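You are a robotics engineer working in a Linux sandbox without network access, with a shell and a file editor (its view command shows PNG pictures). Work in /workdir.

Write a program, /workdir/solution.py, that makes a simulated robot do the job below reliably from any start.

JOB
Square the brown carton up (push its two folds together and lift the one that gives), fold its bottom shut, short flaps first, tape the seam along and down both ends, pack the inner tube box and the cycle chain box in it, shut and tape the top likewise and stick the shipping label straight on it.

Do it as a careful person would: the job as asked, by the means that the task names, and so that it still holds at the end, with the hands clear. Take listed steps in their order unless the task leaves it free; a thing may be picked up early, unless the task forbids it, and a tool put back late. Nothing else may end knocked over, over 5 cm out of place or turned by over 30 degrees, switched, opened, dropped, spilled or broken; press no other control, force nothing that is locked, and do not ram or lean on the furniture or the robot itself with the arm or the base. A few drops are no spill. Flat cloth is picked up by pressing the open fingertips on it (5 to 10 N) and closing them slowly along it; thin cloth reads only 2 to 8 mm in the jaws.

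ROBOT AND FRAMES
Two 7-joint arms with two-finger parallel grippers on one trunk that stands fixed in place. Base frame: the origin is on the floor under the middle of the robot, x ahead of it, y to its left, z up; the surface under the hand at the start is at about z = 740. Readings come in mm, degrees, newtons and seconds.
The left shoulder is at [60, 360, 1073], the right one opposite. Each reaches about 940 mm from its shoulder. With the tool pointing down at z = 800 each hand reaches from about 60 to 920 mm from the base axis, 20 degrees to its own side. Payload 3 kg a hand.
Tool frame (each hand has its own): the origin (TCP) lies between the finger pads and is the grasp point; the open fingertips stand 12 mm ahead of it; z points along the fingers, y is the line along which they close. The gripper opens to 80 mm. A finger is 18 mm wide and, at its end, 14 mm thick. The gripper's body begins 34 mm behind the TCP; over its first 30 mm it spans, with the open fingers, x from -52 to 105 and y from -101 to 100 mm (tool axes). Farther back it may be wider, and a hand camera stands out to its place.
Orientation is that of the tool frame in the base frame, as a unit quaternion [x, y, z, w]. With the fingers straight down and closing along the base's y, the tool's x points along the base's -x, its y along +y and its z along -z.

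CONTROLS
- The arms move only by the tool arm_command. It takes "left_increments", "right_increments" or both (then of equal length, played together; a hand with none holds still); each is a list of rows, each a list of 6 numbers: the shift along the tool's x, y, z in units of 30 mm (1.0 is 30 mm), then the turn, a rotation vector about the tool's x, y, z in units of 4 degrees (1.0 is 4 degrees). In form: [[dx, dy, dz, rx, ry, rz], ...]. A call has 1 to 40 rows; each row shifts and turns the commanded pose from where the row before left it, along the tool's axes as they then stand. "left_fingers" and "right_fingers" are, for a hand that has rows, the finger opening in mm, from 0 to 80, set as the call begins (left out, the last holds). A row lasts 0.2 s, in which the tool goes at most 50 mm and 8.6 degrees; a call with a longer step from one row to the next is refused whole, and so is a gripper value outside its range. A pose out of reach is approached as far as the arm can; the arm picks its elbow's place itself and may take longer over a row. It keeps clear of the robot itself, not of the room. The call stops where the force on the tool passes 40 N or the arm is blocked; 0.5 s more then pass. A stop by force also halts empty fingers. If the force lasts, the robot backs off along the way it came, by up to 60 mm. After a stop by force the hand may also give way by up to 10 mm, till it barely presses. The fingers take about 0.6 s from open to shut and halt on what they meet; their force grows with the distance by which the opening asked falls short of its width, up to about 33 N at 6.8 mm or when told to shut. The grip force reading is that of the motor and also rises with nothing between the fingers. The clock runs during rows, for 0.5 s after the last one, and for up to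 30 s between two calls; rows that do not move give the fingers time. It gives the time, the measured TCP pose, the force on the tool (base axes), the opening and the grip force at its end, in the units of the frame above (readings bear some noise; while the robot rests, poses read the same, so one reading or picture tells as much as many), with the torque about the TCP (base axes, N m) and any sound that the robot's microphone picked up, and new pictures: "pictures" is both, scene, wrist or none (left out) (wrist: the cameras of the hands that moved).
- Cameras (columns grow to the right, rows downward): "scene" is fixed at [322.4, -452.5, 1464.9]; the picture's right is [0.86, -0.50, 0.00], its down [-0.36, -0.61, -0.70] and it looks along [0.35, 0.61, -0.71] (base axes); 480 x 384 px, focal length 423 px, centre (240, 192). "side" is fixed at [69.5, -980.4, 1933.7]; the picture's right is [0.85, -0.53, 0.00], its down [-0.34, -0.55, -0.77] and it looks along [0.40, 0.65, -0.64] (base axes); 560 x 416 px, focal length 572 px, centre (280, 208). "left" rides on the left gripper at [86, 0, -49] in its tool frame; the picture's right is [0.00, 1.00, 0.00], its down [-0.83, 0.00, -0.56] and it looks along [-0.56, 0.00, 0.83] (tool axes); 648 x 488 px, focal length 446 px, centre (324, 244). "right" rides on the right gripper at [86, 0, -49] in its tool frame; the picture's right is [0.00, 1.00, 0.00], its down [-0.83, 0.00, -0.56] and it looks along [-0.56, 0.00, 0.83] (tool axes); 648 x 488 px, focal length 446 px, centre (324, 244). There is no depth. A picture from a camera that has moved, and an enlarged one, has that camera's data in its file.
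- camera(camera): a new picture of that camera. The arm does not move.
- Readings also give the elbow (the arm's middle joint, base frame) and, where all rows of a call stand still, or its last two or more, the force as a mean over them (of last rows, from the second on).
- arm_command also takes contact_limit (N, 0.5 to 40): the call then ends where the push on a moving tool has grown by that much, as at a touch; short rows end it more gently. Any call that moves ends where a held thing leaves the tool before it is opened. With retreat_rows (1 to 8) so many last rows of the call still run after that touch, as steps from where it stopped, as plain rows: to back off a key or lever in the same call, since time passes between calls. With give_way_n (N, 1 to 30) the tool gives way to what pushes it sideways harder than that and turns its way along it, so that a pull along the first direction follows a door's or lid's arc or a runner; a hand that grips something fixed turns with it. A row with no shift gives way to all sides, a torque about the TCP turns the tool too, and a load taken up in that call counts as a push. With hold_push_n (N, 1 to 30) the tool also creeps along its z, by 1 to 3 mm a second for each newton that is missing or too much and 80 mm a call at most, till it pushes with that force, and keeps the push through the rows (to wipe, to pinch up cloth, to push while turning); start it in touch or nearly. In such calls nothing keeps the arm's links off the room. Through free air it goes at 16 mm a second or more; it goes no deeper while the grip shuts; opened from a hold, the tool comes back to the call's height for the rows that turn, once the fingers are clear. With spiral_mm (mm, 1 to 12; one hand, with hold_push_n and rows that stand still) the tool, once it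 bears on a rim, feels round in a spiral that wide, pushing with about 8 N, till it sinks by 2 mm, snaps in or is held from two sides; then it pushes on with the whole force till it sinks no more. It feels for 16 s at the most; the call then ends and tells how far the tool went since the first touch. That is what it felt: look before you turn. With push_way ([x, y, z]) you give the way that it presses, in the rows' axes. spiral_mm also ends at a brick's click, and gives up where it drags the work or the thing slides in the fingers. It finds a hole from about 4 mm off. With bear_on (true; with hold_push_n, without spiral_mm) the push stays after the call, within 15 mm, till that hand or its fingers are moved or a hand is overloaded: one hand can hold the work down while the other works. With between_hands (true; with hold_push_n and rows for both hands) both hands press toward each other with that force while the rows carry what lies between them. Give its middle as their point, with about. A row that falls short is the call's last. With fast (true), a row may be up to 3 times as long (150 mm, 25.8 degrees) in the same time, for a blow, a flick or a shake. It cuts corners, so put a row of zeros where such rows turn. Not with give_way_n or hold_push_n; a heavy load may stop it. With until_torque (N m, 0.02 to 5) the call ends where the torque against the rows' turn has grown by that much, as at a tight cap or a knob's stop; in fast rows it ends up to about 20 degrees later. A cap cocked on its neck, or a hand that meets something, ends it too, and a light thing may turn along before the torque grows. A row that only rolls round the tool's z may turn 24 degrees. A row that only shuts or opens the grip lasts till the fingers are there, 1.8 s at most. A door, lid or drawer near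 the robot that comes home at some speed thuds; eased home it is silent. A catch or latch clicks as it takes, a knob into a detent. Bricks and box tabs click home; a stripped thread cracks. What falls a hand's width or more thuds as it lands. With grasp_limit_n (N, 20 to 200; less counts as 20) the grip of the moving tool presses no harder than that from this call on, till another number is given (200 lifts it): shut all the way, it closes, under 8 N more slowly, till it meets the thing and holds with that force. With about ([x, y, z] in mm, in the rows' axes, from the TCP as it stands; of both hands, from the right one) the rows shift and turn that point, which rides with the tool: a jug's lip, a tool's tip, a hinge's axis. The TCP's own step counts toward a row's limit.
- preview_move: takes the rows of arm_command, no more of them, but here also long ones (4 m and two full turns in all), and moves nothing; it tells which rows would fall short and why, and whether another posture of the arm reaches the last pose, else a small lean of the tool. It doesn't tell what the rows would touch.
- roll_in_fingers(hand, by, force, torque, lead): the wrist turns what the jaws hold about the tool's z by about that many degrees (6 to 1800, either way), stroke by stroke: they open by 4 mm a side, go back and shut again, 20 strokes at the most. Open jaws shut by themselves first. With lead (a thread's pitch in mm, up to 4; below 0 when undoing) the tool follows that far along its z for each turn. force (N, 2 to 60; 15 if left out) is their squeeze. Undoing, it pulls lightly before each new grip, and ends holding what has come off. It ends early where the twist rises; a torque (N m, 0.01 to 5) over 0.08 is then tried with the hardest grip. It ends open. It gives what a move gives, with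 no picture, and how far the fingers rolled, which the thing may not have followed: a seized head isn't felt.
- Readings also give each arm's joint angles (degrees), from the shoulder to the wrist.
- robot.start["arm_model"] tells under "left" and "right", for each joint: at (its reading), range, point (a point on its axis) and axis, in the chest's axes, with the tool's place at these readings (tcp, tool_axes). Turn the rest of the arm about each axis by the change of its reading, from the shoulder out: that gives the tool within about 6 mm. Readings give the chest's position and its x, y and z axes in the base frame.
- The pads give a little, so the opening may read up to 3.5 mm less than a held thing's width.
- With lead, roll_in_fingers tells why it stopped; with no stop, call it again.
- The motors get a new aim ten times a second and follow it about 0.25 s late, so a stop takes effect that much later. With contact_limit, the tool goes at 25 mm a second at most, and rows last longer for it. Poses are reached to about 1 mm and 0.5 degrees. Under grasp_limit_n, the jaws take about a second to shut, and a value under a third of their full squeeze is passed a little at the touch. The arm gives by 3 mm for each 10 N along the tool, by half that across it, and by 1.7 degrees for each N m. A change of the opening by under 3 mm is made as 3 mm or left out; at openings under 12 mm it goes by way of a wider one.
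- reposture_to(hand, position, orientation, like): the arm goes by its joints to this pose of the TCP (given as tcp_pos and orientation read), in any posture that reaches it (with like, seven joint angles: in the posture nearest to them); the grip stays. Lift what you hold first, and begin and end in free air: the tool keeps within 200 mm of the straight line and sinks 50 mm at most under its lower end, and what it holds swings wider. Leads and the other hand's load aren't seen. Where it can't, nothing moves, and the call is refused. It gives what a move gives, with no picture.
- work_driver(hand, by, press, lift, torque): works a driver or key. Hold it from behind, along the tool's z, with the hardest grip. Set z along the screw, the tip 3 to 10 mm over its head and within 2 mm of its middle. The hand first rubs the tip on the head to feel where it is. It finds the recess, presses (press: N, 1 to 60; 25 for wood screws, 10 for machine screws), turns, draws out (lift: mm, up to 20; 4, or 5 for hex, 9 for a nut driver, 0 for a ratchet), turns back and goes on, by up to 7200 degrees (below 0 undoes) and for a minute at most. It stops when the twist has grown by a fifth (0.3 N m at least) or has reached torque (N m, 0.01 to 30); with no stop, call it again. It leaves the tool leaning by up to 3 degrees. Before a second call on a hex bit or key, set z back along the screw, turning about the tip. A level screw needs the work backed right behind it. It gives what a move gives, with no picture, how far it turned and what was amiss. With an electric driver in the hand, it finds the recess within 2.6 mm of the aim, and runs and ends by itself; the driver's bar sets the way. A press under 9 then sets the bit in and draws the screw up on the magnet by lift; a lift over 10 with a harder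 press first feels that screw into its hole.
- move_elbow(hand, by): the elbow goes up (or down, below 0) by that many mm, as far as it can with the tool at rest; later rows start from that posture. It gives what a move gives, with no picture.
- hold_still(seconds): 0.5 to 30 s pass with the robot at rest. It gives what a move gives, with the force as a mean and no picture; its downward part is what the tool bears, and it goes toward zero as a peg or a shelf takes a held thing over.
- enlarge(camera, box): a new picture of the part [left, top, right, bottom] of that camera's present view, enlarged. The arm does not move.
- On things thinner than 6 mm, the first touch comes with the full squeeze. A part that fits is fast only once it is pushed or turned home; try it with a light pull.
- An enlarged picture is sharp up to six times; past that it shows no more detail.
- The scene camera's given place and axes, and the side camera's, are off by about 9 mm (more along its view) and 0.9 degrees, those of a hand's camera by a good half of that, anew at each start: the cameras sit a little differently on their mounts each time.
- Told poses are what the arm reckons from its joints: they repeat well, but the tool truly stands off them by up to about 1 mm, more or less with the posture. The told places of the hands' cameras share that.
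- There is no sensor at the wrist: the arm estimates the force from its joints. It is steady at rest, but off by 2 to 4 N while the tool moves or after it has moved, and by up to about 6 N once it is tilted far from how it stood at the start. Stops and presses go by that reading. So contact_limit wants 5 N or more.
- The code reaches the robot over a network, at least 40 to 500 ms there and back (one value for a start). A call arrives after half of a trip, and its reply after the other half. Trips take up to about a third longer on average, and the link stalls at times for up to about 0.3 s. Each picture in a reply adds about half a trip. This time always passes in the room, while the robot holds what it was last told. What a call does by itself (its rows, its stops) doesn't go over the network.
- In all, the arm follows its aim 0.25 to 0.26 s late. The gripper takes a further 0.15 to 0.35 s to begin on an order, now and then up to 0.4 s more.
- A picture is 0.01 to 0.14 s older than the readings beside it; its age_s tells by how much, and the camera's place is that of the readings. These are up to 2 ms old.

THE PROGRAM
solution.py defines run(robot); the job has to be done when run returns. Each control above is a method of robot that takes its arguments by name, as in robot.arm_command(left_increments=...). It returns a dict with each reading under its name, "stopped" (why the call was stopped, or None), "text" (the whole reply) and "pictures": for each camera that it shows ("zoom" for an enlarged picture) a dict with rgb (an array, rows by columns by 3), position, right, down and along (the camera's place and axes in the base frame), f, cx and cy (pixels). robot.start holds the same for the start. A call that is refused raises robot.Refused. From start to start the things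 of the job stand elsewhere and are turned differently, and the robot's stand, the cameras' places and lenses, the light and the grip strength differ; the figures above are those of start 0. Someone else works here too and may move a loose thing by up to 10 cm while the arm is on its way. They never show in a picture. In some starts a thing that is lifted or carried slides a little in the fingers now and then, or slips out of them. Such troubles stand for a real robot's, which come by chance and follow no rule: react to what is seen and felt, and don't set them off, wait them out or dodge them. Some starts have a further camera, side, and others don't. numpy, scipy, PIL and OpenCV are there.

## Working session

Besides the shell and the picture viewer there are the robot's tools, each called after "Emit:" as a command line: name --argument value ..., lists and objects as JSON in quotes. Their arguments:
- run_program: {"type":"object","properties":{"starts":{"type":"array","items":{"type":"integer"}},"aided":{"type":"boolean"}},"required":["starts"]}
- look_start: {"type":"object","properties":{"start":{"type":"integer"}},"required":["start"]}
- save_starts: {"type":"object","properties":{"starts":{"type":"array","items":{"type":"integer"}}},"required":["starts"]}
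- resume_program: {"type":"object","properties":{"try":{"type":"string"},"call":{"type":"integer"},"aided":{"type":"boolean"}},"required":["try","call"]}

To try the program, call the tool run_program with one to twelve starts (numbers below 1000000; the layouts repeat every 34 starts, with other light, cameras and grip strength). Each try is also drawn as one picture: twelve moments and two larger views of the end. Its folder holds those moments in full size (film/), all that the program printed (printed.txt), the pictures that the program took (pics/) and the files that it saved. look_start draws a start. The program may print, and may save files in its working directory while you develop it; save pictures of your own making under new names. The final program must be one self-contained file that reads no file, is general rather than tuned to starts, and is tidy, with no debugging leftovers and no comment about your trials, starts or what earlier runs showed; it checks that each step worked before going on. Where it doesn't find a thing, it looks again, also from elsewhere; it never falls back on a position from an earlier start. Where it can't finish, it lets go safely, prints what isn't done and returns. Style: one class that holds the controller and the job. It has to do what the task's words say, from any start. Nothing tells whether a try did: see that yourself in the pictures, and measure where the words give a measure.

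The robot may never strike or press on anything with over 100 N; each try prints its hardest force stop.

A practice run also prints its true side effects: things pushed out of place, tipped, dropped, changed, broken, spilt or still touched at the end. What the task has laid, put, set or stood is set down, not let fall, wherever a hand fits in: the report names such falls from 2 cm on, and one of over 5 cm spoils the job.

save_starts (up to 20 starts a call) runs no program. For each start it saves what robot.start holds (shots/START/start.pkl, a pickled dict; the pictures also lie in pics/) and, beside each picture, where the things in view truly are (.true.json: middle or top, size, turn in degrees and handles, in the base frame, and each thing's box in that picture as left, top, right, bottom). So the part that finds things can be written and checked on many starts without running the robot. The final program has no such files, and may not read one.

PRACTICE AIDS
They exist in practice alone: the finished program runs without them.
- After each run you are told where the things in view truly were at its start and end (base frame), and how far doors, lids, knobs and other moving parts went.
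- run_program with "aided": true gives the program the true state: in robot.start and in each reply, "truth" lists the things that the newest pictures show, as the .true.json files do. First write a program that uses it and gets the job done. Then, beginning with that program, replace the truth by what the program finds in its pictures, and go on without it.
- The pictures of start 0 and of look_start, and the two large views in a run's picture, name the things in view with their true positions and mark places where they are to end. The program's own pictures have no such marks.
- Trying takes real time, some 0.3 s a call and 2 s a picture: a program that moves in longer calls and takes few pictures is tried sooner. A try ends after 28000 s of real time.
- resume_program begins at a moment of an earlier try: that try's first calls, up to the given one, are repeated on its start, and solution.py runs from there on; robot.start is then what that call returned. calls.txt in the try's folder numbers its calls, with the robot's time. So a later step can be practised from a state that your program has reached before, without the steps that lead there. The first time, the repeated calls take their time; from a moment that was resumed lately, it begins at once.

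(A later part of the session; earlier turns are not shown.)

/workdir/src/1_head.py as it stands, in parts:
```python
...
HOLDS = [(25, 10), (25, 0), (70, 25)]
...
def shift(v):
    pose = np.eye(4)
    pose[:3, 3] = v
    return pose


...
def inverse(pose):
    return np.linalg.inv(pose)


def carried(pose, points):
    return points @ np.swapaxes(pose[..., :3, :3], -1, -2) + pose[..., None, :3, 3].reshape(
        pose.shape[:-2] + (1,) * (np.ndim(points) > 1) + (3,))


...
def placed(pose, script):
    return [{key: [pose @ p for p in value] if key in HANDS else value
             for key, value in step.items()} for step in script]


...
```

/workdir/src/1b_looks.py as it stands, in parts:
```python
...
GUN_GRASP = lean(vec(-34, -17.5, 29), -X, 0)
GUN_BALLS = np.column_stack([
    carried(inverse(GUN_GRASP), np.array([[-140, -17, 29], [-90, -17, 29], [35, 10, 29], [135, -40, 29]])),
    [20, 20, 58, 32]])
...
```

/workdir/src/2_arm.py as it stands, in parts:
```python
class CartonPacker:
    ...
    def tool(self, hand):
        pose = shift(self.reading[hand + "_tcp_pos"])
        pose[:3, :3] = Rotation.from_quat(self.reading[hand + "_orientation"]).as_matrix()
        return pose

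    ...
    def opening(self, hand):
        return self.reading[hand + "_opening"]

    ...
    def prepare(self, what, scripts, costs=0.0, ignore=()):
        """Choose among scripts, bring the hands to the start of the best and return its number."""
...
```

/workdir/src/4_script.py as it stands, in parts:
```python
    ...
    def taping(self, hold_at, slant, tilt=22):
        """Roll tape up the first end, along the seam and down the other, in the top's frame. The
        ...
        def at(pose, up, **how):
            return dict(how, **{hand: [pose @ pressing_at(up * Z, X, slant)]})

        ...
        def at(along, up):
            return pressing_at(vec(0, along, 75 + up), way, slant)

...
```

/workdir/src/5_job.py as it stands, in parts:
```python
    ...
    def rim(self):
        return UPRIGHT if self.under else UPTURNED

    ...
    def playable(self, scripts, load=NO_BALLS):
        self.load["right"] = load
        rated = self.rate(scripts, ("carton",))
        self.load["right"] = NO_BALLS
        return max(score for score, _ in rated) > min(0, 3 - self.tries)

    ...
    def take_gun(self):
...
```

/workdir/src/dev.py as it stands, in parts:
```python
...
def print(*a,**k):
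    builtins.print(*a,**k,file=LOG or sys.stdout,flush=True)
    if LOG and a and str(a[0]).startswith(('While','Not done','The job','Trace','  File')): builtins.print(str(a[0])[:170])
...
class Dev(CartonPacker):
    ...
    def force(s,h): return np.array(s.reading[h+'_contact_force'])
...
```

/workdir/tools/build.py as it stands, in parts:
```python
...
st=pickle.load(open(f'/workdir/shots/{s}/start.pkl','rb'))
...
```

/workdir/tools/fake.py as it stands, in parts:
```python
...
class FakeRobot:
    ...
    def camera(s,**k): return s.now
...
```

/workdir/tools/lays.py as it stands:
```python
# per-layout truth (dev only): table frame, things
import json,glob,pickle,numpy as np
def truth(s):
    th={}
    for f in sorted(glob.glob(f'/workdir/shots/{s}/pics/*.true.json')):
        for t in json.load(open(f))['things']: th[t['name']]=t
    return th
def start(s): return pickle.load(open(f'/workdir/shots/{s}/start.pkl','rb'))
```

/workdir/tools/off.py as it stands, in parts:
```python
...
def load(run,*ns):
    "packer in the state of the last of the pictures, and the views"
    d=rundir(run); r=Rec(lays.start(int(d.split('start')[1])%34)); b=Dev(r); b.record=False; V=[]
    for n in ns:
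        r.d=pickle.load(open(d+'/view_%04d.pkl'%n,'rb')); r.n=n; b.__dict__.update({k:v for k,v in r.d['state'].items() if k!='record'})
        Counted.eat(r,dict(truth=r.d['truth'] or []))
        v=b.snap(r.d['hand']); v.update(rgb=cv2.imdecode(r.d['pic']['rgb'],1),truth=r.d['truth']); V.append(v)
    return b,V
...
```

```bash
cd /workdir && cat src/5_job.py src/9_tail.py
```

```text
    # ------------------------------------------------------------------ choosing where to work

    def spots(self, yaws, half, support, spacing=40):
        """Poses within reach at which a rectangle is clear of other things and its support on the table."""
        poses = np.array([place(x, y, yaw) for x in np.arange(250, 800, spacing)
                          for y in np.arange(-500, 450, spacing) for yaw in yaws])
        short = 1 - self.inside_edge(poses, support)
        poses[:, :3, 3] += np.outer(np.where(short < spacing, np.maximum(short, 0), 0), self.edge[:3])
        reach = np.max([norm(poses[:, :2, 3] - arm["points"][0, :2]) for arm in self.arms.values()], 0)
        near = norm(poses[:, :3, 3] - self.bench) < 240
        poses = poses[near & (reach < 880) & (self.inside_edge(poses, support) > 0)]
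        return poses[self.clearance(poses, half) > 12]

    def inside_edge(self, poses, half):
        return (carried(poses, outline_points(half)) @ self.edge[:3] - self.edge[3]).min(-1)

    def clearance(self, poses, half):
        return self.gap(carried(poses, outline_points(half) + 20 * Z), 0, self.solids(("table", "carton")))

    def best_spots(self, spots, tests, costs=0.0, keep=(24, 10, 6)):
        """The spots at which one of each test's scripts can be played best, the best first, and their scores."""
        scores, costs = np.full(len(spots), 20.0), costs + np.zeros(len(spots))
        if not len(spots):
            raise RuntimeError("there is no room on the table")
        for test, count in zip(tests, keep):
            scripts = [test(spot) for spot in spots]
            rated = iter(self.rate([script for options in scripts for script in options], ("carton",)))
            scores = np.minimum(scores, [max((next(rated)[0] for _ in options), default=-99) for options in scripts])
            order = np.argsort(costs - scores + 100 * (scores < 0))[:count]
            spots, scores, costs = spots[order], scores[order], costs[order]
        good = scores >= min(scores[0], max(scores[0] - 6, 2))
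        return spots[good], scores[good]

    def far_left(self, spots):
        return np.maximum(0, norm(spots[:, :2, 3] - self.arms["left"]["points"][0, :2]) - 720) / 8

    def rim(self):
        return UPRIGHT if self.under else UPTURNED

    def closing_spots(self):
        raised, later = shift(self.rim() * Z), self.taping_spots()[:3]
        return self.best_spots(self.spots((-15, 0, 15, 30), (90, 125), (85, 120)), [
            lambda spot: [placed(spot @ raised, self.short_flaps())],
            lambda spot: [placed(spot @ raised, self.long_flaps(*v)) for v in FOLDS],
            lambda spot: [script for _, script in self.turns(spot, later, self.rim())]], keep=(30, 16, 6))[0]

    def taping_spots(self):
        def script(spot, hold):
            return placed(spot @ shift((self.rim() + 6) * Z), self.taping(*hold))

        spots, self.load["right"] = np.zeros((0, 4, 4)), GUN_BALLS
        try:
            for yaws, spacing in (((55, 70, 85, 100, 115), 40), ((70, 78, 85, 92), 22)):
                spots = np.concatenate([spots, self.spots(yaws, (90, 125), (85, 120), spacing)])
                spots, scores = self.best_spots(spots, [
                    lambda spot: [[step for step in script(spot, HOLDS[0]) if "left" not in step]],
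                    lambda spot: [script(spot, hold) for hold in HOLDS]], self.far_left(spots), keep=(50, 10))
                if scores[0] > 6:
                    break
        finally:
            self.load["right"] = NO_BALLS
        return spots if self.under else self.laying_spots(spots, -scores)

    def laying_spots(self, spots, costs=0.0):
        return self.best_spots(spots, [lambda spot: [
            script for end in self.ends_near(spot)[:6] for _, script in self.lay_downs(spot, end)]], costs)[0]

    def ends_near(self, start):
        spots = self.spots((70, 90, 110), (90, 100), (85, 92), 40)
        return spots[np.argsort([distance(spot, start) for spot in spots])]

    def lay_downs(self, start, spot):
        return [self.laying_down(start, spot, roll) for roll in (-60, -45, -30)]

    def stand_ups(self, pose, shear, spots, attitude=None):
        """Ways to take the open carton by a long flap and stand it on one of the spots."""
        attitude = attitude or self.attitude
        parts, lying = carried(pose, carton_parts(attitude, self.under, shear, *self.flaps)), pose @ ATTITUDES[attitude]
        lying[:3, 3] = parts[:4].mean((0, 1)) - lying[:3, 2] * (self.rim() - 42)
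        parts, options = carried(inverse(lying), parts), []
        for spot, hand, flap, way, slant, turn in itertools.product(spots, HANDS, parts[4:6], (Y, -Y), (0, 22), (0, 180)):
            grasp, standing = lean(flap.mean(0) + 25 * Z, way, slant), spot @ spin(Z, turn)
            if (lying[:3, :3] @ grasp[:3, 2])[2] < 0.1 and np.trace(lying[:3, :3].T @ standing[:3, :3]) > -0.5:
                options.append((standing, self.standing_up(hand, lying, standing, grasp, parts.reshape(-1, 3))))
        return options

    def turns(self, start, spots, rim):
        return [(spot, self.turning(start, spot @ spin(Z, turn), rim, vec(side, 1, 0), slant))
                for spot in spots for turn, side, slant in ((0, 1, 0), (180, -1, 0), (0, 1, 20))]

    def playable(self, scripts, load=NO_BALLS):
        self.load["right"] = load
        rated = self.rate(scripts, ("carton",))
        self.load["right"] = NO_BALLS
        return max(score for score, _ in rated) > min(0, 3 - self.tries)

    # ------------------------------------------------------------------ the job

    def slide_flat(self, start, goals):
        """One stroke that slides the flat carton toward one of the goals, around other things."""
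        to_middle, half, inward, strokes = shift(FLAT / 2 * X), (FLAT / 2, 121), self.edge[:3], {}
        for goal, share, back, aside in itertools.product(goals, (1, 0.6, 0.3), (0, 50, 100), (0, -40, 40)):
            bulge = aside * np.cross(Z, inward) - back * inward
            way = np.array([shift(bulge * sind(180 * t)) @ between(start, goal, t)
                            for t in np.linspace(0, share, 9)])
            clear = self.clearance(way, half)
            cost = (20 * (1 - share) + distance(start, goal) / 60 + norm(bulge) / 40
                    + max(0, min(clear[0], 8) - clear.min()))
            if self.inside_edge(way, (0, 0)).min() > 45:
                strokes.setdefault(share, []).append((cost, way @ inverse(to_middle)))
        options = []
        for cost, way in (s for group in strokes.values() for s in sorted(group, key=lambda s: s[0])[:8]):
            for near, far in ((35, 335), (35, 250), (120, 335)) if self.shear < 15 else ((160, 345),):
                if min(self.inside_edge(way @ shift(x * X), (0, 0)).min() for x in (near, far)) > 20:
                    options += [(cost - (far - near) / 40, list(way), dict(zip(hands, (near, far))), slant)
                                for hands in (HANDS, HANDS[::-1]) for slant in (0, 30)]
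        for goal, hand in itertools.product(goals, HANDS):
            way = np.array([shift(t * (goal - start)[:3, 3]) @ start for t in (0, 0.5, 1)])
            clear = self.clearance(way, half)
            options.append((max(0, min(clear[0], 8) - clear.min()) + distance(start, goal) / 60
                            + 30 * abs(wrap(heading(goal) - heading(start))) * 3 / distance(start, goal),
                            list(way @ inverse(to_middle)), {hand: 220}, 0))
        costs, ways, spots, slants = zip(*options)
        chosen = self.work("slide the carton", "carton", list(map(self.sliding, ways, spots, slants)), np.array(costs))
        self.expect(ways[chosen][-1] @ to_middle)

    def square_up(self):
        """Square the carton where it lies, or else slide it toward a place with room for that."""
        def script(spot, share):
            return placed(spot @ shift(-FLAT / 2 * X), self.squaring(self.shear, share))

        def squared(spot, share):
            return spot @ shift((115 - 137 * share) * X)

        def best(spots):
            found = []
            for share in (0, 0.4, 0.8):
                good, scores = self.best_spots(spots, [
                    lambda spot: [script(spot, share)],
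                    lambda spot: [way_up for _, way_up in self.stand_ups(squared(spot, share), 80, later)]
                ], [distance(spot, middle) / 60 for spot in spots], (30, 4))
                found.append((scores[0] - share, share, good))
                if scores[0] > 7:
                    break
            return max(found, key=lambda entry: entry[0])

        middle = self.at["carton"] @ shift((110 + 75 * cosd(self.shear) - FLAT / 2) * X)
        later = self.closing_spots()[:2]
        score, share, _ = best(middle[None]) if self.inside_edge(middle, (FLAT / 2 + 10, 52)) > 0 else (-99, 0, ())
        if score < 9 - self.tries:
            elsewhere, _, goals = best(self.spots(np.arange(-160, -55, 12), (FLAT / 2 + 15, 121), (FLAT / 2 + 15, 58), 24))
            if score < max(elsewhere - 3, min(elsewhere, -1)):
                return self.slide_flat(middle, goals)
        self.work("square the carton", "carton", [script(middle, share)])
        self.expect(squared(middle, share), shear=80)

    def stand_up(self):
        options = self.stand_ups(self.at["carton"], self.shear, self.closing_spots()[:5])
        self.carry("stand the carton up", options, "standing")

    def carry(self, what, options, attitude):
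        chosen = self.work(what, "carton", [script for _, script in options])
        self.expect(options[chosen][0], attitude=attitude)

    def fold_short_flaps(self):
        script = placed(self.at["carton"] @ shift(self.rim() * Z), self.short_flaps())
        if not self.playable([script]):
            return self.stand_up()
        self.work("fold the short flaps", "carton", [script])
        self.shear, self.flaps = 90, np.r_[self.flaps[:2], 69, 69]

    def fold_long_flaps(self):
        scripts = [placed(self.at["carton"] @ shift(self.rim() * Z), self.long_flaps(hand, first, self.flaps[:2]))
                   for hand, first in FOLDS if first[0] * (self.flaps[0] - self.flaps[1]) > -15]
        if not self.playable(scripts):
            return self.stand_up()
        self.work("fold the long flaps", "carton", scripts)
        self.shear, self.flaps = 90, vec(53, 53, 80, 80)

    def tape(self):
        """Tape the seam, or else first turn the carton so that the gun can run along it."""
        top = self.at["carton"] @ shift((self.rim() + 6) * Z)
        scripts = [placed(top, self.taping(*hold, tilt)) for tilt in (22, 30, 14) for hold in HOLDS]
        if not self.playable(scripts, GUN_BALLS):
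            return self.carry("turn the carton", self.turns(self.at["carton"], self.taping_spots(), self.rim()), "standing")
        self.take_gun()
        try:
            self.work("tape the seam", "carton", scripts, np.add.outer([0, 1, 6], [0, 0.5, 1]).ravel(), ("left",))
            self.flaps, self.tape_laid = np.full(4, 90.0), True
        finally:
            if self.holds("right"):
                self.put_gun_down()

    def inspect_tape(self):
        """See from either end that tape runs along the seam and down: it is redder than card, or glares."""
        top, self.tape_laid = self.at["carton"] @ shift((self.rim() + 6) * Z), False
        if np.mean(self.flaps[:2]) < 66:
            raise RuntimeError("the flaps stand open")
        for end in (top, top @ spin(Z, 180)):
            view = self.look_at_end(end)
            wall_in_sight = carried(inverse(end), view["camera"][:3, 3])[1] < -160
            for y, z in [(0, 0), (-35, 0), (-70, 0), (-98, 0)] + [(-112, -14), (-112, -28)] * int(wall_in_sight):
                at = self.project(view, carried(end, patch((-56, y, z), (56, y, z), 4)))
                redder, glare = (np.median(across[11:18]) - np.median(np.r_[across[:4], across[-4:]]) for across in (
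                    self.pixels(view["redness"], at), np.log(self.pixels(view["light"], at))))
                if redder + 2 * max(0, glare) < (0.22 if z else 0.1) and (self.pixels(view["kinds"], at) != HIDDEN).all():
                    raise RuntimeError("a stretch of the seam or of an end is bare")
        self.flaps, self.taped = np.full(4, 90.0), True

    def look_at_end(self, end):
        """A picture of the top's end at -y: from in front of it, or else from wherever a hand gets."""
        target = carried(end, -90 * Y)
        for reach, slants, aside in ((340, (-5, -18), 35), (260, (5, -10, -25), 49)):
            with contextlib.suppress(RuntimeError):
                return self.look(target, reach, 1, slants, heading(end) + 90 + np.arange(-aside, aside + 1, 14))[0]
        return self.look(target, 380, 1)[0]

    def take_gun(self):
        grasp = self.see("tape gun") @ GUN_GRASP
        self.work("take the tape gun", "tape gun", [[
            dict(right=[shift(110 * Z) @ grasp], fingers=dict(right=60)), dict(right=[grasp], step=12),
            dict(fingers=dict(right=0), rest=5, holds="right")]])
        if self.gun_place is None:
            self.gun_place = self.at["tape gun"]
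        self.load["right"] = GUN_BALLS
        del self.things["tape gun"]
        self.play([dict(right=[shift(200 * Z) @ grasp], step=15, holds="right")])

    def put_gun_down(self):
        grasp = self.gun_place @ GUN_GRASP
        self.at["tape gun"] = self.gun_place
        script = [dict(right=[shift(h * Z) @ grasp for h in (200, 20)], step=15, holds="right"),
                  dict(right=[grasp], step=4), dict(fingers=dict(right=50), rest=4),
                  dict(right=[shift(120 * Z) @ grasp], step=20)]
        self.prepare("put the tape gun back", [script], ignore=("table",))
        self.play(script)
        self.load["right"] = NO_BALLS
        self.mark("tape gun", self.gun_place)
        if self.in_place("tape gun", ["right"]):
            self.gun_place = None

    def return_gun(self):
        """Bring a gun that got out of the hand back to its place."""
        if not self.holds("right"):
            if distance(self.see("tape gun"), self.gun_place) < 30:
                self.gun_place = None
                return
            self.take_gun()
        self.put_gun_down()

    def turn_over(self):
        """Lay the carton, its bottom taped, on an end wall, from where it can be stood upright."""
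        if not self.under:
            self.attitude, self.under, self.flaps, self.taped = "on its head", 90, np.zeros(4), False
        start, later = self.at["carton"], self.closing_spots()[:3]
        ends, scores = self.best_spots(self.ends_near(start)[:70], [
            lambda end: [script for _, script in self.lay_downs(start, end)],
            lambda end: [script for _, script in self.stand_ups(
                self.lay_downs(start, end)[0][0], 90, later, "on its end")]], keep=(30, 4))
        if scores[0] > -1:
            return self.carry("lay the carton down", [o for end in ends for o in self.lay_downs(start, end)], "on its end")
        spots = self.laying_spots(self.spots((75, 100), (90, 125), (85, 120), 50))
        self.carry("shift the carton", self.turns(start, spots[:8], UPTURNED), "on its head")

    def packings(self, name, box):
        """Ways to take a box from the pose `box` into the carton's free half, each with its cost."""
        _, width, height = self.looks[name]["size"]
        carton, options = self.at["carton"], []
        taken = [carried(inverse(carton), self.at[other][:3, 3])[1] for other in GOODS if other not in self.to_pack]
        grasps = [(0, 4, 0), (0, 0, 0), (-22, 4, 0), (22, 4, 0), (0, 4, -20), (-22, 4, -20), (22, 4, -20)]
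        for hand, turn, (along, depth, slant), half, side in itertools.product(
                HANDS, (0, 180), grasps, (0, 180), [-np.copysign(1, taken[0])] if taken else (1, -1)):
            grasp = spin(Z, turn) @ lean(vec(along, 0, height - depth), X, slant)
            release = carton @ shift(vec(0, 37 * side, 134 + depth - height)) @ spin(Z, half) @ grasp
            if self.clear_of_carton(box @ grasp):
                options.append((abs(along) / 8 - slant / 4 - depth / 2, self.packing(hand, box @ grasp, release, width)))
        return options

    def clear_of_carton(self, tool):
        return self.gap(carried(tool, HAND_BALLS[:, :3]), HAND_BALLS[:, 3], self.things["carton"]) > 5

    def pack(self):
        """Put the next box into the carton, or else first drag it to where a hand can take it."""
        name = self.to_pack[0]
        if self.tries > 1 and self.seen_inside(name):
            return
        options = self.packings(name, self.see(name))
        scores = [score for score, _ in self.rate([script for _, script in options], (name, "carton"))]
        if max(scores, default=-99) < (5 if self.tries in (3, 6) else 0):
            return self.to_pack.reverse() if len(self.to_pack) > 1 and self.tries % 2 else self.drag(name)
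        costs, scripts = zip(*options)
        self.work("pack the " + name, name, scripts, np.array(costs))
        if not self.seen_inside(name):
            raise RuntimeError("the %s is not seen in the carton" % name)

    def seen_inside(self, name):
        """Look into the carton, and tick the box off if it is there."""
        carton, marks = self.at["carton"] @ shift(7 * Z), self.looks[name]["marks"][:1]
        pose, score = self.search(self.look(carried(carton, 60 * Z), 420, 1, (30, 24)), marks, carton, 70, 96)
        if score > 0 and (np.abs(carried(inverse(carton), pose[:3, 3])) < (60, 95, 1)).all():
            self.at[name] = pose
            del self.things[name]
            self.to_pack.remove(name)
        return name not in self.to_pack

    def drag(self, name):
        box, (length, width, height) = self.at[name], self.looks[name]["size"]
        half, others = (length / 2, width / 2), self.solids(("table", name))
        ways = np.array([[shift(part * reach * vec(cosd(a), sind(a), 0)) @ box for part in (0, 0.3, 0.6, 1)]
                         for a in range(0, 360, 30) for reach in (50, 90, 130)])
        gaps = self.gap(carried(ways, outline_points(half) + 20 * Z), 0, others)
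        goals = ways[(gaps.min(1) > np.minimum(gaps[:, 0], 6) - 3) & (self.inside_edge(ways[:, -1], half) > 0), -1]
        del self.things[name]
        try:
            goals = self.best_spots(goals, [lambda goal: [script for _, script in self.packings(name, goal)]],
                                    [distance(goal, box) / 20 for goal in goals], (4,))[0]
        finally:
            self.mark(name, box)
        tops = [shift(height * Z) @ spin(Z, a) for a in range(0, 360, 30)]
        options = [(goal, self.dragging(hand, box @ top, goal @ top, slant))
                   for goal, hand, top, slant in itertools.product(goals, HANDS, tops, (0, -25, 25))
                   if self.clear_of_carton(box @ top @ lean(0 * Z, X, slant))]
        chosen = self.work("drag the " + name, name, [script for _, script in options])
        self.mark(name, options[chosen][0])

    @staticmethod
    def label_spots(carton):
        """Where the label's frame may come to lie: along either half of the top, either way round."""
        return [carton @ spin(Z, turn) @ shift(vec(side, -20, UPRIGHT + 6 - 75))
                for turn in (0, 180) for side in (-33, 33)]

    def label_options(self, label, grips, carton):
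        return [(hand, grip, placed(label, self.peeling(hand, grip)) + placed(spot, self.labelling(hand, grip)))
                for hand, grip in grips for spot in self.label_spots(carton)]

    def take_label(self):
        """Pinch the label off its feeder, or else first move the carton to where it can be laid on."""
        label, carton = self.see("label"), self.at["carton"]
        del self.things["label"][1:]                     # its free end is no longer to be kept clear of
        grips = [(hand, shift((12.6 - 12.6 * cosd(aside) - 9.5 * sind(abs(aside))) * Z) @ spin(Z, roll) @ spin(Y, aside))
                 for aside in range(-60, 61, 15) for hand in HANDS for roll in (90, -90)]
        rated = self.rate([placed(label, self.peeling(*grip)) for grip in grips])
        grips = [grips[i] for i in np.argsort([-score for score, _ in rated])[:14]]
        hands, grasps, scripts = zip(*self.label_options(label, grips, carton))
        if max(score for score, _ in self.rate(scripts)) < 4 - 2 * self.tries:
            spots = self.best_spots(self.spots(range(30, 151, 20), (90, 125), (85, 120), 70), [
                lambda spot: [script for _, script in self.turns(carton, [spot], UPRIGHT)],
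                lambda spot: [script for *_, script in self.label_options(label, grips[:6], spot)]], keep=(70, 4))[0]
            return self.carry("turn the carton", self.turns(carton, spots, UPRIGHT), "standing")
        chosen = self.prepare("take the label", scripts, np.array([6 * (1 - grasp[2, 2]) for grasp in grasps]))
        if not self.in_place("label", [hands[chosen]]):
            raise RuntimeError("the label is not where it was")
        self.play(scripts[chosen][:4])
        self.busy, self.label_grip = {hands[chosen]}, grasps[chosen]
        self.play(scripts[chosen][4:6])
        self.hover_label(hands[chosen])

    def hover_label(self, hand):
        """Bring the label over the carton; gives its spot there and the rest of the script."""
        spots = self.label_spots(self.at["carton"])
        scripts = [placed(spot, self.labelling(hand, self.label_grip)) for spot in spots]
        direct = [[{hand: [self.aim[hand]]}] + script for script in scripts]
        try:
            chosen = self.prepare("carry the label over", direct, np.array([
                distance(self.aim[hand], script[0][hand][0]) / 40 for script in scripts]))
        except RuntimeError:
            self.busy = set()
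            chosen = self.prepare("bring the label over", scripts)
        finally:
            self.busy = {hand}
        self.play(scripts[chosen][:1])
        return spots[chosen], scripts[chosen][1:]

    def see_twist(self, hand):
        """Take note of how the label has turned in the fingers."""
        pinch = self.tool(hand) @ inverse(self.label_grip) @ frame(np.zeros(3), X, Y)
        views = self.look(carried(pinch, 60 * Y), 380, 1)
        pose = self.search(views, [(scatter(hanging_label(28), 12), ("white",))], pinch, 0, 36)[0]
        pose, _, share = self.fit(views, hanging_label, ("white",), pose, [28], [10])
        if share > 0.5:
            self.label_grip = spin(X, -heading(inverse(pinch) @ pose)) @ self.label_grip

    def stick_label(self):
        """Lay the label on the carton and let go of it, the other hand keeping it down if it gets there."""
        hand, = self.busy
        self.hover_label(hand)
        self.see_twist(hand)
        spot, script = self.hover_label(hand)
        if not self.in_place("carton", [hand]):
            raise RuntimeError("the carton is not where it was")
        self.play(script[:2])
        self.label_spot = spot
        try:
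            holding = [pressing[:3] for pressing in self.pressings([OTHER[hand]])]
            holding = holding[self.prepare("hold the label down", holding)]
            self.play(holding)
        except RuntimeError:
            holding = []
        self.busy = set()
        self.play(script[2:] + [dict(step, step=20) for step in holding[:1]])

    def pressings(self, hands):
        return [placed(self.label_spot, self.pressing_label(hand, way, slant)) for hand in hands
                for way, slant in ((Y, 0), (-Y, 0), (Y, -25), (-Y, 25))]

    def press_label(self):
        """Find the label on the carton, press it down all along and see that it lies straight."""
        self.find_label()
        scripts = self.pressings(HANDS)
        self.play(scripts[self.prepare("press the label down", scripts)])
        self.find_label()
        self.labelled = True
        if abs(wrap(heading(self.label_spot) - heading(self.at["carton"]), 180)) > 8:
            raise RuntimeError("the label is not straight")

    def find_label(self):
        looks, near, self.label_spot = LOOKS["label"], self.label_spot, None
        views = self.look(carried(near, 75 * Z), 400)
        pose, score = self.search(views, looks["marks"][:1], near, 112, 36)
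        if score < 0.6:
            raise RuntimeError("the label is not seen on the carton")
        self.label_spot = self.fit(views, lambda: looks["outline"], looks["colours"], pose)[0]

    def work(self, what, thing, scripts, costs=0.0, eyes=HANDS):
        """Play the best of some scripts on a thing, if that is still in its place; gives its number."""
        chosen = self.prepare(what, scripts, costs, (thing, "carton"))
        if not self.in_place(thing, [hand for hand in eyes if hand in scripts[chosen][0]]):
            raise RuntimeError("the %s is not where it was" % thing)
        self.play(scripts[chosen])
        return chosen

    def next_step(self):
        """What the job needs next, by how the carton was last seen."""
        side = "top" if self.under else "bottom"
        if self.gun_place is not None:
            return "putting the tape gun back", self.return_gun
        if self.attitude == "on its head" or (self.taped and not self.under):
            return "turning the carton over", self.turn_over
        if self.attitude != "standing":
            if abs(self.shear - 90) > 40:
                return "squaring the carton", self.square_up
            return "standing the carton up, %s uppermost" % side, self.stand_up
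        if self.tape_laid:
            return "inspecting the %s's tape" % side, self.inspect_tape
        if self.under and self.to_pack:
            return "packing the " + self.to_pack[0], self.pack
        if min(self.flaps[2:]) < 40 and max(self.flaps[:2]) < 30:
            return "folding the %s's short flaps" % side, self.fold_short_flaps
        if min(self.flaps[:2]) < 30:
            return "folding the %s's long flaps" % side, self.fold_long_flaps
        if not self.taped:
            return "taping the " + side, self.tape
        if self.label_spot is None:
            return ("sticking the label on", self.stick_label) if self.busy else ("taking the label", self.take_label)
        return None if self.labelled else ("pressing the label down", self.press_label)

    def run(self):
        tried, what = collections.Counter(), "finding the things"
        try:
            self.survey()
            while self.next_step():
                what, step = self.next_step()
                self.tries = tried[what] = tried[what] + 1
                if self.tries > 8:
                    raise RuntimeError("it failed again and again")
                try:
                    step()
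                except (RuntimeError, self.robot.Refused) as trouble:
                    print("While %s, %s; looking again." % (what, trouble))
                if self.label_spot is None and self.load["right"] is NO_BALLS:
                    self.see_carton()
            print("The job is done.")
        except (RuntimeError, self.robot.Refused) as trouble:
            self.busy, self.load = set(), dict.fromkeys(HANDS, NO_BALLS)
            self.back_off([hand for hand in HANDS if self.asked[hand] == 0])
            print("Not done: %s and what follows it (%s)." % (what, trouble))

def run(robot):
    CartonPacker(robot).run()
```

```bash
cd /workdir && cat src/dev.py; cat tools/off.py; ls runs/091_start95*/ | head -30; ls runs/091_start95*/view_* | wc -l
```

```text
# ======================= development harness =======================
import pickle, base64, time, traceback, zlib
np.set_printoptions(precision=1, suppress=True, linewidth=170)
import builtins, sys
LOG=None
def print(*a,**k):
    builtins.print(*a,**k,file=LOG or sys.stdout,flush=True)
    if LOG and a and str(a[0]).startswith(('While','Not done','The job','Trace','  File')): builtins.print(str(a[0])[:170])
def xyz(T): return '(%.0f,%.0f|%.1f)'%(*T[:2,3],heading(T))
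class Counted:
    def __init__(s,r,n=0): s.r=r; s.n=n; s.start=r.start; s.Refused=r.Refused; s.truth={}; s.last=None; s.eat(r.start)
    def eat(s,a):
        for t in a.get('truth',[]): s.truth[t['name'].replace('brown carton ','').replace('brown carton','carton')]=dict(t,n=s.n)
    def __getattr__(s,k):
        def f(**kw):
            a=getattr(s.r,k)(**kw); s.n+=1
            if a.get('pictures'): s.eat(a); s.last=a
            return a
        return f
TRUE={'tape gun':'red tape gun','label':'shipping label'}
class Dev(CartonPacker):
    verbose=1; stop_at=None; record=True
    def state(s): return {k:v for k,v in s.__dict__.items() if k not in('robot','reading','verbose','stop_at') and not callable(v)}
    def save(s,tag):
        pickle.dump((s.robot.n,s.state(),s.robot.truth),open('ck_%s.pkl'%tag,'wb'))
    def show(s,tag=''):
        print(tag,'#%d'%s.robot.n,*['%s %s F%s o%.0f'%(h[0].upper(),np.round(s.tool(h)[:3,3]).astype(int),np.round(s.force(h)).astype(int),s.opening(h)) for h in HANDS])
    def move(s,**k):
        try: CartonPacker.move(s,**k)
        except RuntimeError: s.show('   !stop'); print([l[:160] for l in s.reading['text'].splitlines() if 'reach' in l],s.joints('left'),s.joints('right')); raise
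        if s.verbose>1: s.show('   '+''.join('%s%s'%(h[0],np.round(s.aim[h][:3,3]-s.tool(h)[:3,3]).astype(int)) for h in HANDS if h in k))
    def note(s,reply):
        for l in reply['text'].splitlines():
            if l.startswith('heard'): print('(%s)'%' '.join('%s%d'%(w,l.count(w)) for w in ('rip','snap','thud','click','crack') if w in l) if s.verbose<3 else l,end='')
        return CartonPacker.note(s,reply)
    def force(s,h): return np.array(s.reading[h+'_contact_force'])
    def push(s,hand,force,way,before):
        def f():
            lever=np.cross(s.tool(hand)[:3,:3]@carried(inverse(GUN_GRASP),ROLLER),way)/1000
            if s.load[hand] is GUN_BALLS and abs(way[2])<.5: return np.subtract(before[hand+'_ft_torque'],s.reading[hand+'_ft_torque'])@lever/(lever@lever)
            return (before[hand+'_contact_force']-s.force(hand))@way
        f0=f(); o=CartonPacker.push(s,hand,force,way,before); print('[%s %.1f>%.1f %+.0fmm o%+.1f]'%(hand[0],f0,f(),o[:3,3]@way,s.opening(hand)-before[hand+'_opening']),end=''); return o
    def pixels(s,image,at):
        r=CartonPacker.pixels(image,at)
        if at.shape==(29,2) and sys._getframe(1).f_code.co_name in('inspect_tape','<genexpr>') and image.dtype!=np.uint8:
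            if image is not getattr(Dev,'red',None): r2=np.log(r); print('/%.2f'%(np.median(r2[11:18])-np.median(np.r_[r2[:4],r2[-4:]])),end='')
            else: print(' %.2f'%(np.median(r[11:18])-np.median(np.r_[r[:4],r[-4:]])),end='')
        return r
    def snap(s,hand):
        v=CartonPacker.snap(s,hand); v['n']=s.robot.n; Dev.red=v['redness']
        if s.record:
            p=s.robot.last['pictures'][hand]
            if s.load['right'] is GUN_BALLS and s.robot.truth.get('red tape gun',{}).get('n')==s.robot.n: print('(gun %s)'%(carried(inverse(s.tool('right')@inverse(GUN_GRASP)),np.array(s.robot.truth['red tape gun']['centre']))-29*Z),end='')
            pickle.dump(dict(hand=hand,n=s.robot.n,pic={k:(cv2.imencode('.png',x)[1] if k=='rgb' else x) for k,x in p.items()},reading={k:x for k,x in s.reading.items() if k not in('pictures','text','truth')},truth=s.robot.last.get('truth'),state={k:x for k,x in s.state().items() if k not in('arms','random')}),open('view_%04d.pkl'%s.robot.n,'wb'))
        return v
    def prepare(s,what,scripts,costs=0.0,ignore=()):
        t=time.process_time(); rate=s.rate; got=[]
        def spy(*a,**k):
            r=rate(*a,**k); got.append(r); return r
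        s.rate=spy
        try: i=CartonPacker.prepare(s,what,scripts,costs,ignore)
        except RuntimeError: print('  FAILED',what,np.sort([x for x,_ in got[0]])[::-1][:5]); s.why(scripts[np.argmax([x for x,_ in got[0]])],ignore); raise
        finally: del s.rate
        if s.verbose: print('  %s: %d/%d score %.0f #%d'%(what,i,len(scripts),got[0][i][0],s.robot.n),end=' ')
        return i
    def why(s,script,ignore=('carton',)):
        line=timeline(script); best={}
        for h,w in line.items():
            held=np.vstack([s.hand_balls(h)]); c=carried(w,held[:,:3]); o=h+':'
            for k,pl in {**{k:[v] for k,v in s.room.items()},**s.things}.items():
                g=s.gap(c,held[:,3],pl)
                if k not in ignore and g.min()<25: o+=' %s %.0f@%d'%(k,g.min(),g.argmin())
            f=s.postures(h,[w],40,list(s.room)+list(s.things),(np.zeros((1,3)),vec(0)))[0]
            if f:
                sc,q=f[0]; a=s.arms[h]; m=np.minimum(q-a['low'],a['high']-q); m[:,3]=np.minimum(m[:,3],q[:,3]-35); k,j=np.unravel_index(m.argmin(),m.shape); g=s.own_gap(*s.balls(h,q))
                o+=' | arm %.0f q%d %.0f@%d/%d own %.0f@%d miss %.0f'%(sc,j+1,m.min(),k,len(w),g.min(),g.argmin(),norm(s.forward(h,q)[0][:,:3,3]-w[:,:3,3]).max()); best[h]=q
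            else: o+=' | no posture'
            print('   ',o)
        if len(best)==2:
            g=s.apart(*(s.balls(h,q) for h,q in best.items())); L=17; g[:,L:,L:]=99; print('    pair %.0f'%g.min(),np.unravel_index(g.argmin(),g.shape))
    def true_carton(s,n0):
        T={k:t for k,t in s.robot.truth.items() if t['n']>n0}
        if not T: return ''
        P=carried(s.at['carton'],s.carton()); C=P.mean(1); e=[]
        for k,t in T.items():
            if k=='carton' or k.endswith('wall'): d=t['centre']-C[:4]; e.append(d[norm(d).argmin()])
        return ' err %s'%np.mean(e,0) if e else '' , ' '.join('%s=%.0f'%(''.join(w[0] if w!='back' else 'K' for w in n.split()),t['now']) for n,t in sorted(T.items()) if 'now' in t and ('flap' not in n or 2<abs(t['now'])<88) and n not in ('back wall',))
    def find_carton(s,views,guesses):
        q=CartonPacker.find_carton(s,views,guesses)
        print('\n    C q%.2f'%q,s.attitude,xyz(s.at['carton']),'sh %.0f'%s.shear,np.round(s.flaps).astype(int),*s.true_carton(min(v['n'] for v in views)-1),'#%d'%s.robot.n); return q
    def find(s,name,views,near,radius,turn=180):
        ok=CartonPacker.find(s,name,views,near,radius,turn); t=s.robot.truth.get(TRUE.get(name,name))
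        if not ok: print('<%s?>'%name,end='')
        elif t: T=place(*t['centre'][:2],t['yaw']); print('<%s %s %.1f>'%(name[:5],(inverse(T)@s.at[name])[:2,3],wrap(heading(s.at[name])-heading(T),180 if name in GOODS else 360)),end='')
        return ok
    def fit(s,views,model,colours,pose,*a,**k):
        r=CartonPacker.fit(s,views,model,colours,pose,*a,**k)
        if model is hanging_label:
            h,=s.busy; D=inverse(s.tool(h)@inverse(s.label_grip)@frame(np.zeros(3),X,Y))@r[0]; print('\n    TWIST %.1f'%heading(D),D[:3,3],'sag',r[1],'share %.2f'%r[2],'#%d'%s.robot.n)
        return r
    def press_label(s):
        CartonPacker.press_label(s); t=s.robot.truth.get('shipping label'); print('LABEL %.1f'%wrap(heading(s.label_spot)-heading(s.at['carton']),180),carried(inverse(s.at['carton']),s.label_spot[:3,3]),t and t.get('yaw'))
    def edges(s,view,parts,colours,reach):
        r=CartonPacker.edges(s,view,parts,colours,reach)
        if reach==10: print('{%d/%d}'%(len(r[0][0]),r[1]),end='')
        return r
    def next_step(s):
        r=CartonPacker.next_step(s)
        if r and getattr(s,'told',None)!=s.robot.n:
            s.told=s.robot.n; s.save(s.robot.n); print('== %s #%d t%.0f cpu%.0f'%(r[0],s.robot.n,s.reading['clock'],time.process_time()))
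            if s.stop_at and s.stop_at in r[0]: raise KeyboardInterrupt
        return r
    def survey(s):
        if 'carton' not in s.at: CartonPacker.survey(s)
def run(robot):
    global LOG
    r=Counted(robot); LOG=None if globals().get('LOUD') else open('log.txt','w')
    if 'arm_model' not in r.start: r.start=dict(pickle.loads(zlib.decompress(base64.b64decode(START))),**r.start)
    if STATE:
        r.n,d,tr=pickle.loads(zlib.decompress(base64.b64decode(STATE))); r.truth=dict(tr,**r.truth)
        if 'left_tcp_pos' not in r.start: r.start=dict(r.start,**robot.hold_still(seconds=0.5)); r.n+=1
    b=Dev(r)
    if STATE: b.__dict__.update(d); b.told=None; b.load={h:GUN_BALLS if len(v) else NO_BALLS for h,v in b.load.items()}
    try: main(b)
    except KeyboardInterrupt: pass
    except Exception:
        print(''.join(traceback.format_exc().splitlines(True)[-9:])[-900:]); b.show(); print(b.reading['text'][-300:]); r.camera(camera='side')
# offline harness: recorded view_NNNN.pkl -> views
import sys,glob,os,pickle,time
os.environ['OMP_NUM_THREADS']=os.environ['OPENBLAS_NUM_THREADS']='1'
sys.path.insert(0,'/workdir/tools')
import lays
exec(''.join(open(f).read() for f in sorted(glob.glob('/workdir/src/[0-9]*.py')))+open('/workdir/src/dev.py').read())
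class Rec:
    class Refused(Exception): pass
    def __init__(s,start): s.start=start; s.d=None; s.truth={}; s.n=0
    def hold_still(s,**k): return dict(s.d['reading'],text='')
    def camera(s,camera): return {'pictures':{camera:dict(s.d['pic'],rgb=cv2.imdecode(s.d['pic']['rgb'],1))}}
def rundir(run): return sorted(glob.glob('/workdir/runs/%s*'%(run if '_' in str(run) else '%03d_'%int(run))))[0]
def numbers(run): return sorted(int(f[-8:-4]) for f in glob.glob(rundir(run)+'/view_*.pkl'))
def load(run,*ns):
    "packer in the state of the last of the pictures, and the views"
    d=rundir(run); r=Rec(lays.start(int(d.split('start')[1])%34)); b=Dev(r); b.record=False; V=[]
    for n in ns:
        r.d=pickle.load(open(d+'/view_%04d.pkl'%n,'rb')); r.n=n; b.__dict__.update({k:v for k,v in r.d['state'].items() if k!='record'})
        Counted.eat(r,dict(truth=r.d['truth'] or []))
        v=b.snap(r.d['hand']); v.update(rgb=cv2.imdecode(r.d['pic']['rgb'],1),truth=r.d['truth']); V.append(v)
    return b,V
PAL=np.array([[40,120,40],[230,230,230],[170,120,60],[255,140,0],[230,0,0],[0,60,255],[20,20,20],[120,0,120],[255,255,0],[0,255,255]],np.uint8)
def draw(b,v,parts=None,kinds=False):
    im=np.ascontiguousarray(PAL[v['kinds']] if kinds else v['rgb'].copy())
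    for P in parts or []:
        for part in np.clip(b.project(v,P),-3000,3000).astype(np.float32): cv2.polylines(im,[np.round(16*cv2.convexHull(part)).astype(np.int32)],True,(0,255,255),1,cv2.LINE_AA,4)
    cv2.putText(im,str(v['n']),(4,22),0,0.8,(255,255,0),2)
    return im
def carton(b): return [carried(b.at['carton'],b.carton())]
def sheet(ims,cols,w,out='/workdir/v/a.png'):
    ims=[cv2.resize(i,(w,int(i.shape[0]*w/i.shape[1])),interpolation=cv2.INTER_AREA) for i in ims]; ims+=[ims[0]*0]*(-len(ims)%cols)
    cv2.imwrite(out,np.vstack([np.hstack(ims[i:i+cols]) for i in range(0,len(ims),cols)])[...,::-1])
if __name__=='__main__':
    # off.py run cols width n n n ...   (k suffix = class map)
    ims=[]
    for a in sys.argv[4:]:
        b,V=load(sys.argv[1],int(a.rstrip('kp'))); ims.append(draw(b,V[0],None if 'p' in a or 'carton' not in b.at else carton(b)+[carried(b.at[k],getattr(b,'looks',LOOKS)[k]['outline']) for k in b.things if k in LOOKS and k!='leaflet'],'k' in a))
    sheet(ims,int(sys.argv[2]),int(sys.argv[3]))
calls.txt
ck_1004.pkl
ck_109.pkl
ck_1095.pkl
ck_1108.pkl
ck_1206.pkl
ck_1220.pkl
ck_1319.pkl
ck_1330.pkl
ck_1422.pkl
ck_1434.pkl
ck_144.pkl
ck_1536.pkl
ck_1549.pkl
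ck_1646.pkl
ck_1657.pkl
ck_166.pkl
ck_1758.pkl
ck_1771.pkl
ck_274.pkl
ck_280.pkl
ck_301.pkl
ck_339.pkl
ck_34.pkl
ck_445.pkl
ck_451.pkl
ck_49.pkl
ck_556.pkl
ck_569.pkl
ck_670.pkl
195
```

```bash
cd /workdir && python3 - <<'E'
import pickle,glob
d=glob.glob('runs/091_start95*')[0]
for n in (166,280,681,1004,1220):
    s=pickle.load(open(d+'/ck_%d.pkl'%n,'rb'))[1]; print(n,s['strength'])
for r in sorted(glob.glob('runs/09*_start*')+glob.glob('runs/08*_start*')):
    import re
    try: t=open(r+'/log.txt').read()
    except: continue
    c=sorted(glob.glob(r+'/ck_*.pkl'),key=lambda f:int(re.findall(r'\d+',f)[-1]))
    s=pickle.load(open(c[-1],'rb'))[1].get('strength') if c else None
    print(r,s,re.findall(r'\(gun \[([^\]]*)\]',t))
E
sed -n 170,225p runs/091_start95*/calls.txt | cut -c1-220
```

```text
166 21.3
280 21.8
681 21.8
1004 21.8
1220 21.8
runs/081_start12 33.8 [' 1.4 -0.1 -0. ', '-3.5 -0.4  0.3', '-6.2 -0.4  0.2', '-0.7  0.2 -0. ']
runs/081_start14 22.8 ['-3.2 -0.8  0.1', ' 0.1 -1.   0.3', '-3.  -0.5 -0. ']
runs/081_start17 41.7 [' 2.6  0.1 -0.9', '-1.4 -0.4  0.6', '-3.  -0.2 -0.3', '-2.5  0.  -0.2', ' 0.3  0.1 -0. ', '-3.1 -0.6 -0.5']
runs/081_start19 30.9 ['-1.5  0.2 -0.3', '-1.3 -0.2 -0.3']
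runs/081_start24 32.0 []
runs/081_start3 43.7 ['0.3 0.1 1.7', '-1.6 -0.4  0. ']
runs/081_start41 37.8 ['-2.3 -0.   0.3', '-1.9 -0.6  0.9', '-3.3  0.4 -0.4', '-2.8 -0.2  0.2', '-1.9  0.3 -0.6', '-3.2 -0.3  0.5', '-2.4  0.3 -0.1']
runs/081_start5 37.7 ['-1.3  0.4 -0. ', '-1.9  0.4  0.9']
runs/087_start19 30.9 []
runs/089_start24 31.9 []
runs/089_start35 31.700000000000003 ['0.2 1.  0.1', ' 1.  -0.1 -0.6']
runs/089_start38 30.8 ['-0.4  0.2 -0.9', '-0.5  0.  -0.5']
runs/089_start46 35.7 ['-0.1 -0.8  0.6', '-1.4 -0.8  0.5']
runs/089_start51 43.3 [' -19.2  -56.8 -253.6', ' -19.2  -56.8 -253.6', '  52.3  -16.4 -253.1', '  52.3  -16.4 -253. ', '  57.7  -15.9 -253.3', '  57.7  -15.9 -253.4', '  53.2  -19.  -253.5', '  53.2  -19.  -253.5', '  53.4  -18.5 -253.1', '  53.4  -18.5 -253.1', '  54.1  -15.9 -253.3', '  54.1  -15.9 -253.3', '  54.1  -15.9 -253.3', '  54.1  -15.9 -253.3', '  54.5  -16.9 -253.5', '  54.5  -16.9 -253.5', '  53.9  -19.  -253.3', '  53.9  -19.  -253.3', '  52.4  -18.2 -253.6', '  52.4  -18.2 -253.6', '  52.9  -16.1 -253.6', '  52.9  -16.1 -253.6', '  53.4  -15.6 -253.8', '  53.4  -15.6 -253.8', '  51.1  -17.5 -252.5', '  51.1  -17.5 -252.6', '  49.8  -14.5 -252.4', '  49.9  -14.5 -252.3']
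runs/089_start61 20.0 []
runs/090_start24 41.8 ['0.3 0.  0.2', '-0.1  0.2  1. ']
runs/090_start51 43.8 [' 1.2  0.4 -0.2', '-0.8 -0.1 -0.5']
runs/090_start61 43.6 [' 0.2 -0.2 -0.8', '-0.1 -0.1 -0.3']
runs/090_start63 37.8 [' 1.2 -0.5  1.2', '1.5 0.4 0.9']
runs/091_start24 41.7 [' 1. -0. -0.', ' 2.1 -0.3  1.2']
runs/091_start54 25.9 ['-1.2  0.1 -0.3', '-1.8 -0.5 -0.9']
runs/091_start56 33.5 ['-2.  -0.3  0. ', '-2.3  0.2  0.9']
runs/091_start57 20.7 ['-3.3  0.4  0.4', '-3.1  0.3 -0.1']
runs/091_start59 28.9 ['-4.2 -0.6 -0.3', '-0.2 -0.3 -0.2']
runs/091_start95 21.9 [' -2.1  -0.  -11.4', ' -3.5   0.2 -10.6', ' -3.2   0.4 -10.7', ' -3.7  -0.5 -11.9', '-1.3 -0.1  0.3', '-1.6 -0.1 -0.1', '-1.2 -0.3  0.9', '-2.6 -0.4 -7.5', ' -3.6  -0.2 -11.1', ' -3.2   0.  -10.8', ' -3.2  -0.2 -10.8', '-2.7  0.2 -1.2']
170 457.3 s reposture_to
171 458.5 s hold_still
172 458.8 s camera
173 461.6 s reposture_to
174 465.3 s reposture_to
175 467.3 s reposture_to
176 469.2 s reposture_to
177 470.5 s hold_still
178 470.8 s camera
179 472.4 s arm_command
180 475.1 s arm_command
181 477.7 s arm_command
182 481.3 s arm_command
183 483.6 s reposture_to
184 484.7 s reposture_to
185 485.8 s reposture_to
186 486.9 s reposture_to
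187 488.1 s reposture_to
188 489.2 s reposture_to
189 490.3 s reposture_to
190 491.4 s reposture_to
191 492.5 s reposture_to
192 493.6 s reposture_to
193 494.7 s reposture_to
194 495.9 s reposture_to
195 497.0 s reposture_to
196 498.3 s reposture_to
197 499.4 s reposture_to
198 500.5 s reposture_to
199 501.7 s reposture_to
200 503.6 s reposture_to
201 504.8 s reposture_to
202 506.0 s reposture_to
203 507.0 s reposture_to
204 508.8 s reposture_to
205 510.1 s reposture_to
206 511.3 s reposture_to
207 512.4 s reposture_to
208 513.7 s reposture_to
209 515.0 s reposture_to
210 516.3 s reposture_to
211 518.3 s reposture_to
212 519.8 s reposture_to
213 521.1 s reposture_to
214 522.5 s reposture_to
215 523.7 s reposture_to
216 524.9 s reposture_to
217 527.5 s reposture_to
218 529.9 s reposture_to
219 531.7 s reposture_to
220 533.1 s hold_still
221 533.4 s camera
222 535.9 s arm_command
223 539.3 s arm_command
224 540.3 s arm_command
225 542.9 s arm_command
```

```bash
cd /workdir && cat tools/build.py && cat exp.py && cat > exp.py <<'E'
LOUD=True
def main(b):
    b.record=False
    def where(tag):
        b.robot.camera(camera='right'); t=b.robot.truth['red tape gun']
        T=b.tool('right'); print(tag,carried(inverse(T@inverse(GUN_GRASP)),np.array(t['centre']))-29*Z,'y_z %.2f x_z %.2f'%(T[2,1],T[2,0]),'tq',np.round(100*T[:3,:3].T@b.reading['right_ft_torque']),'o',b.opening('right'),'F',b.reading['right_finger_force'],b.force('right'))
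    note=b.note; st={'k':0}
    def spy(reply):
        r=note(reply)
        if b.load['right'] is GUN_BALLS:
            st['k']+=1
            if st['k']<14 or st['k']%3==0: where('%d t%.1f'%(b.robot.n,reply['clock']))
        return r
    b.note=spy
    top = b.at["carton"] @ shift((b.rim() + 6) * Z)
    scripts = [placed(top, b.taping(*hold, tilt)) for tilt in (22, 30, 14) for hold in HOLDS]
    b.playable(scripts, GUN_BALLS)
    b.take_gun()
    b.prepare('tape',scripts,np.add.outer([0, 1, 6], [0, 0.5, 1]).ravel(),('carton',))
    where('end')
E
python3 tools/build.py 091_start95:166
```

```text
#!/usr/bin/env python3
# build.py [RUN:TAG]  -> dev solution.py ;  build.py final
import sys,glob,pickle,zlib,base64,re
src=''.join(open(f).read() for f in sorted(glob.glob('/workdir/src/[0-9]*.py')))
if sys.argv[1:]==['final']: open('/workdir/solution.py','w').write(src); sys.exit()
enc=lambda b:repr(base64.b64encode(zlib.compress(b)))
state='None'; s=9
if len(sys.argv)>1:
    r,tag=sys.argv[1].split(':'); d=sorted(glob.glob(f'/workdir/runs/{r}'+('' if '_' in r else '_*')))[0]; s=int(d.split('start')[1])%34
    b=open(glob.glob(f'{d}/**/ck_{tag}.pkl',recursive=True)[0],'rb').read(); state=enc(b); print('resume',d.split('/')[-1],'call',pickle.loads(b)[0])
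st=pickle.load(open(f'/workdir/shots/{s}/start.pkl','rb'))
open('/workdir/solution.py','w').write(src+open('/workdir/src/dev.py').read()+'STATE=%s\nSTART=%s\n'%(state,enc(pickle.dumps({k:st[k] for k in('arm_model','chest position')})))+open('/workdir/exp.py').read())
def main(b):
    b.run()
resume 091_start95 call 166
```

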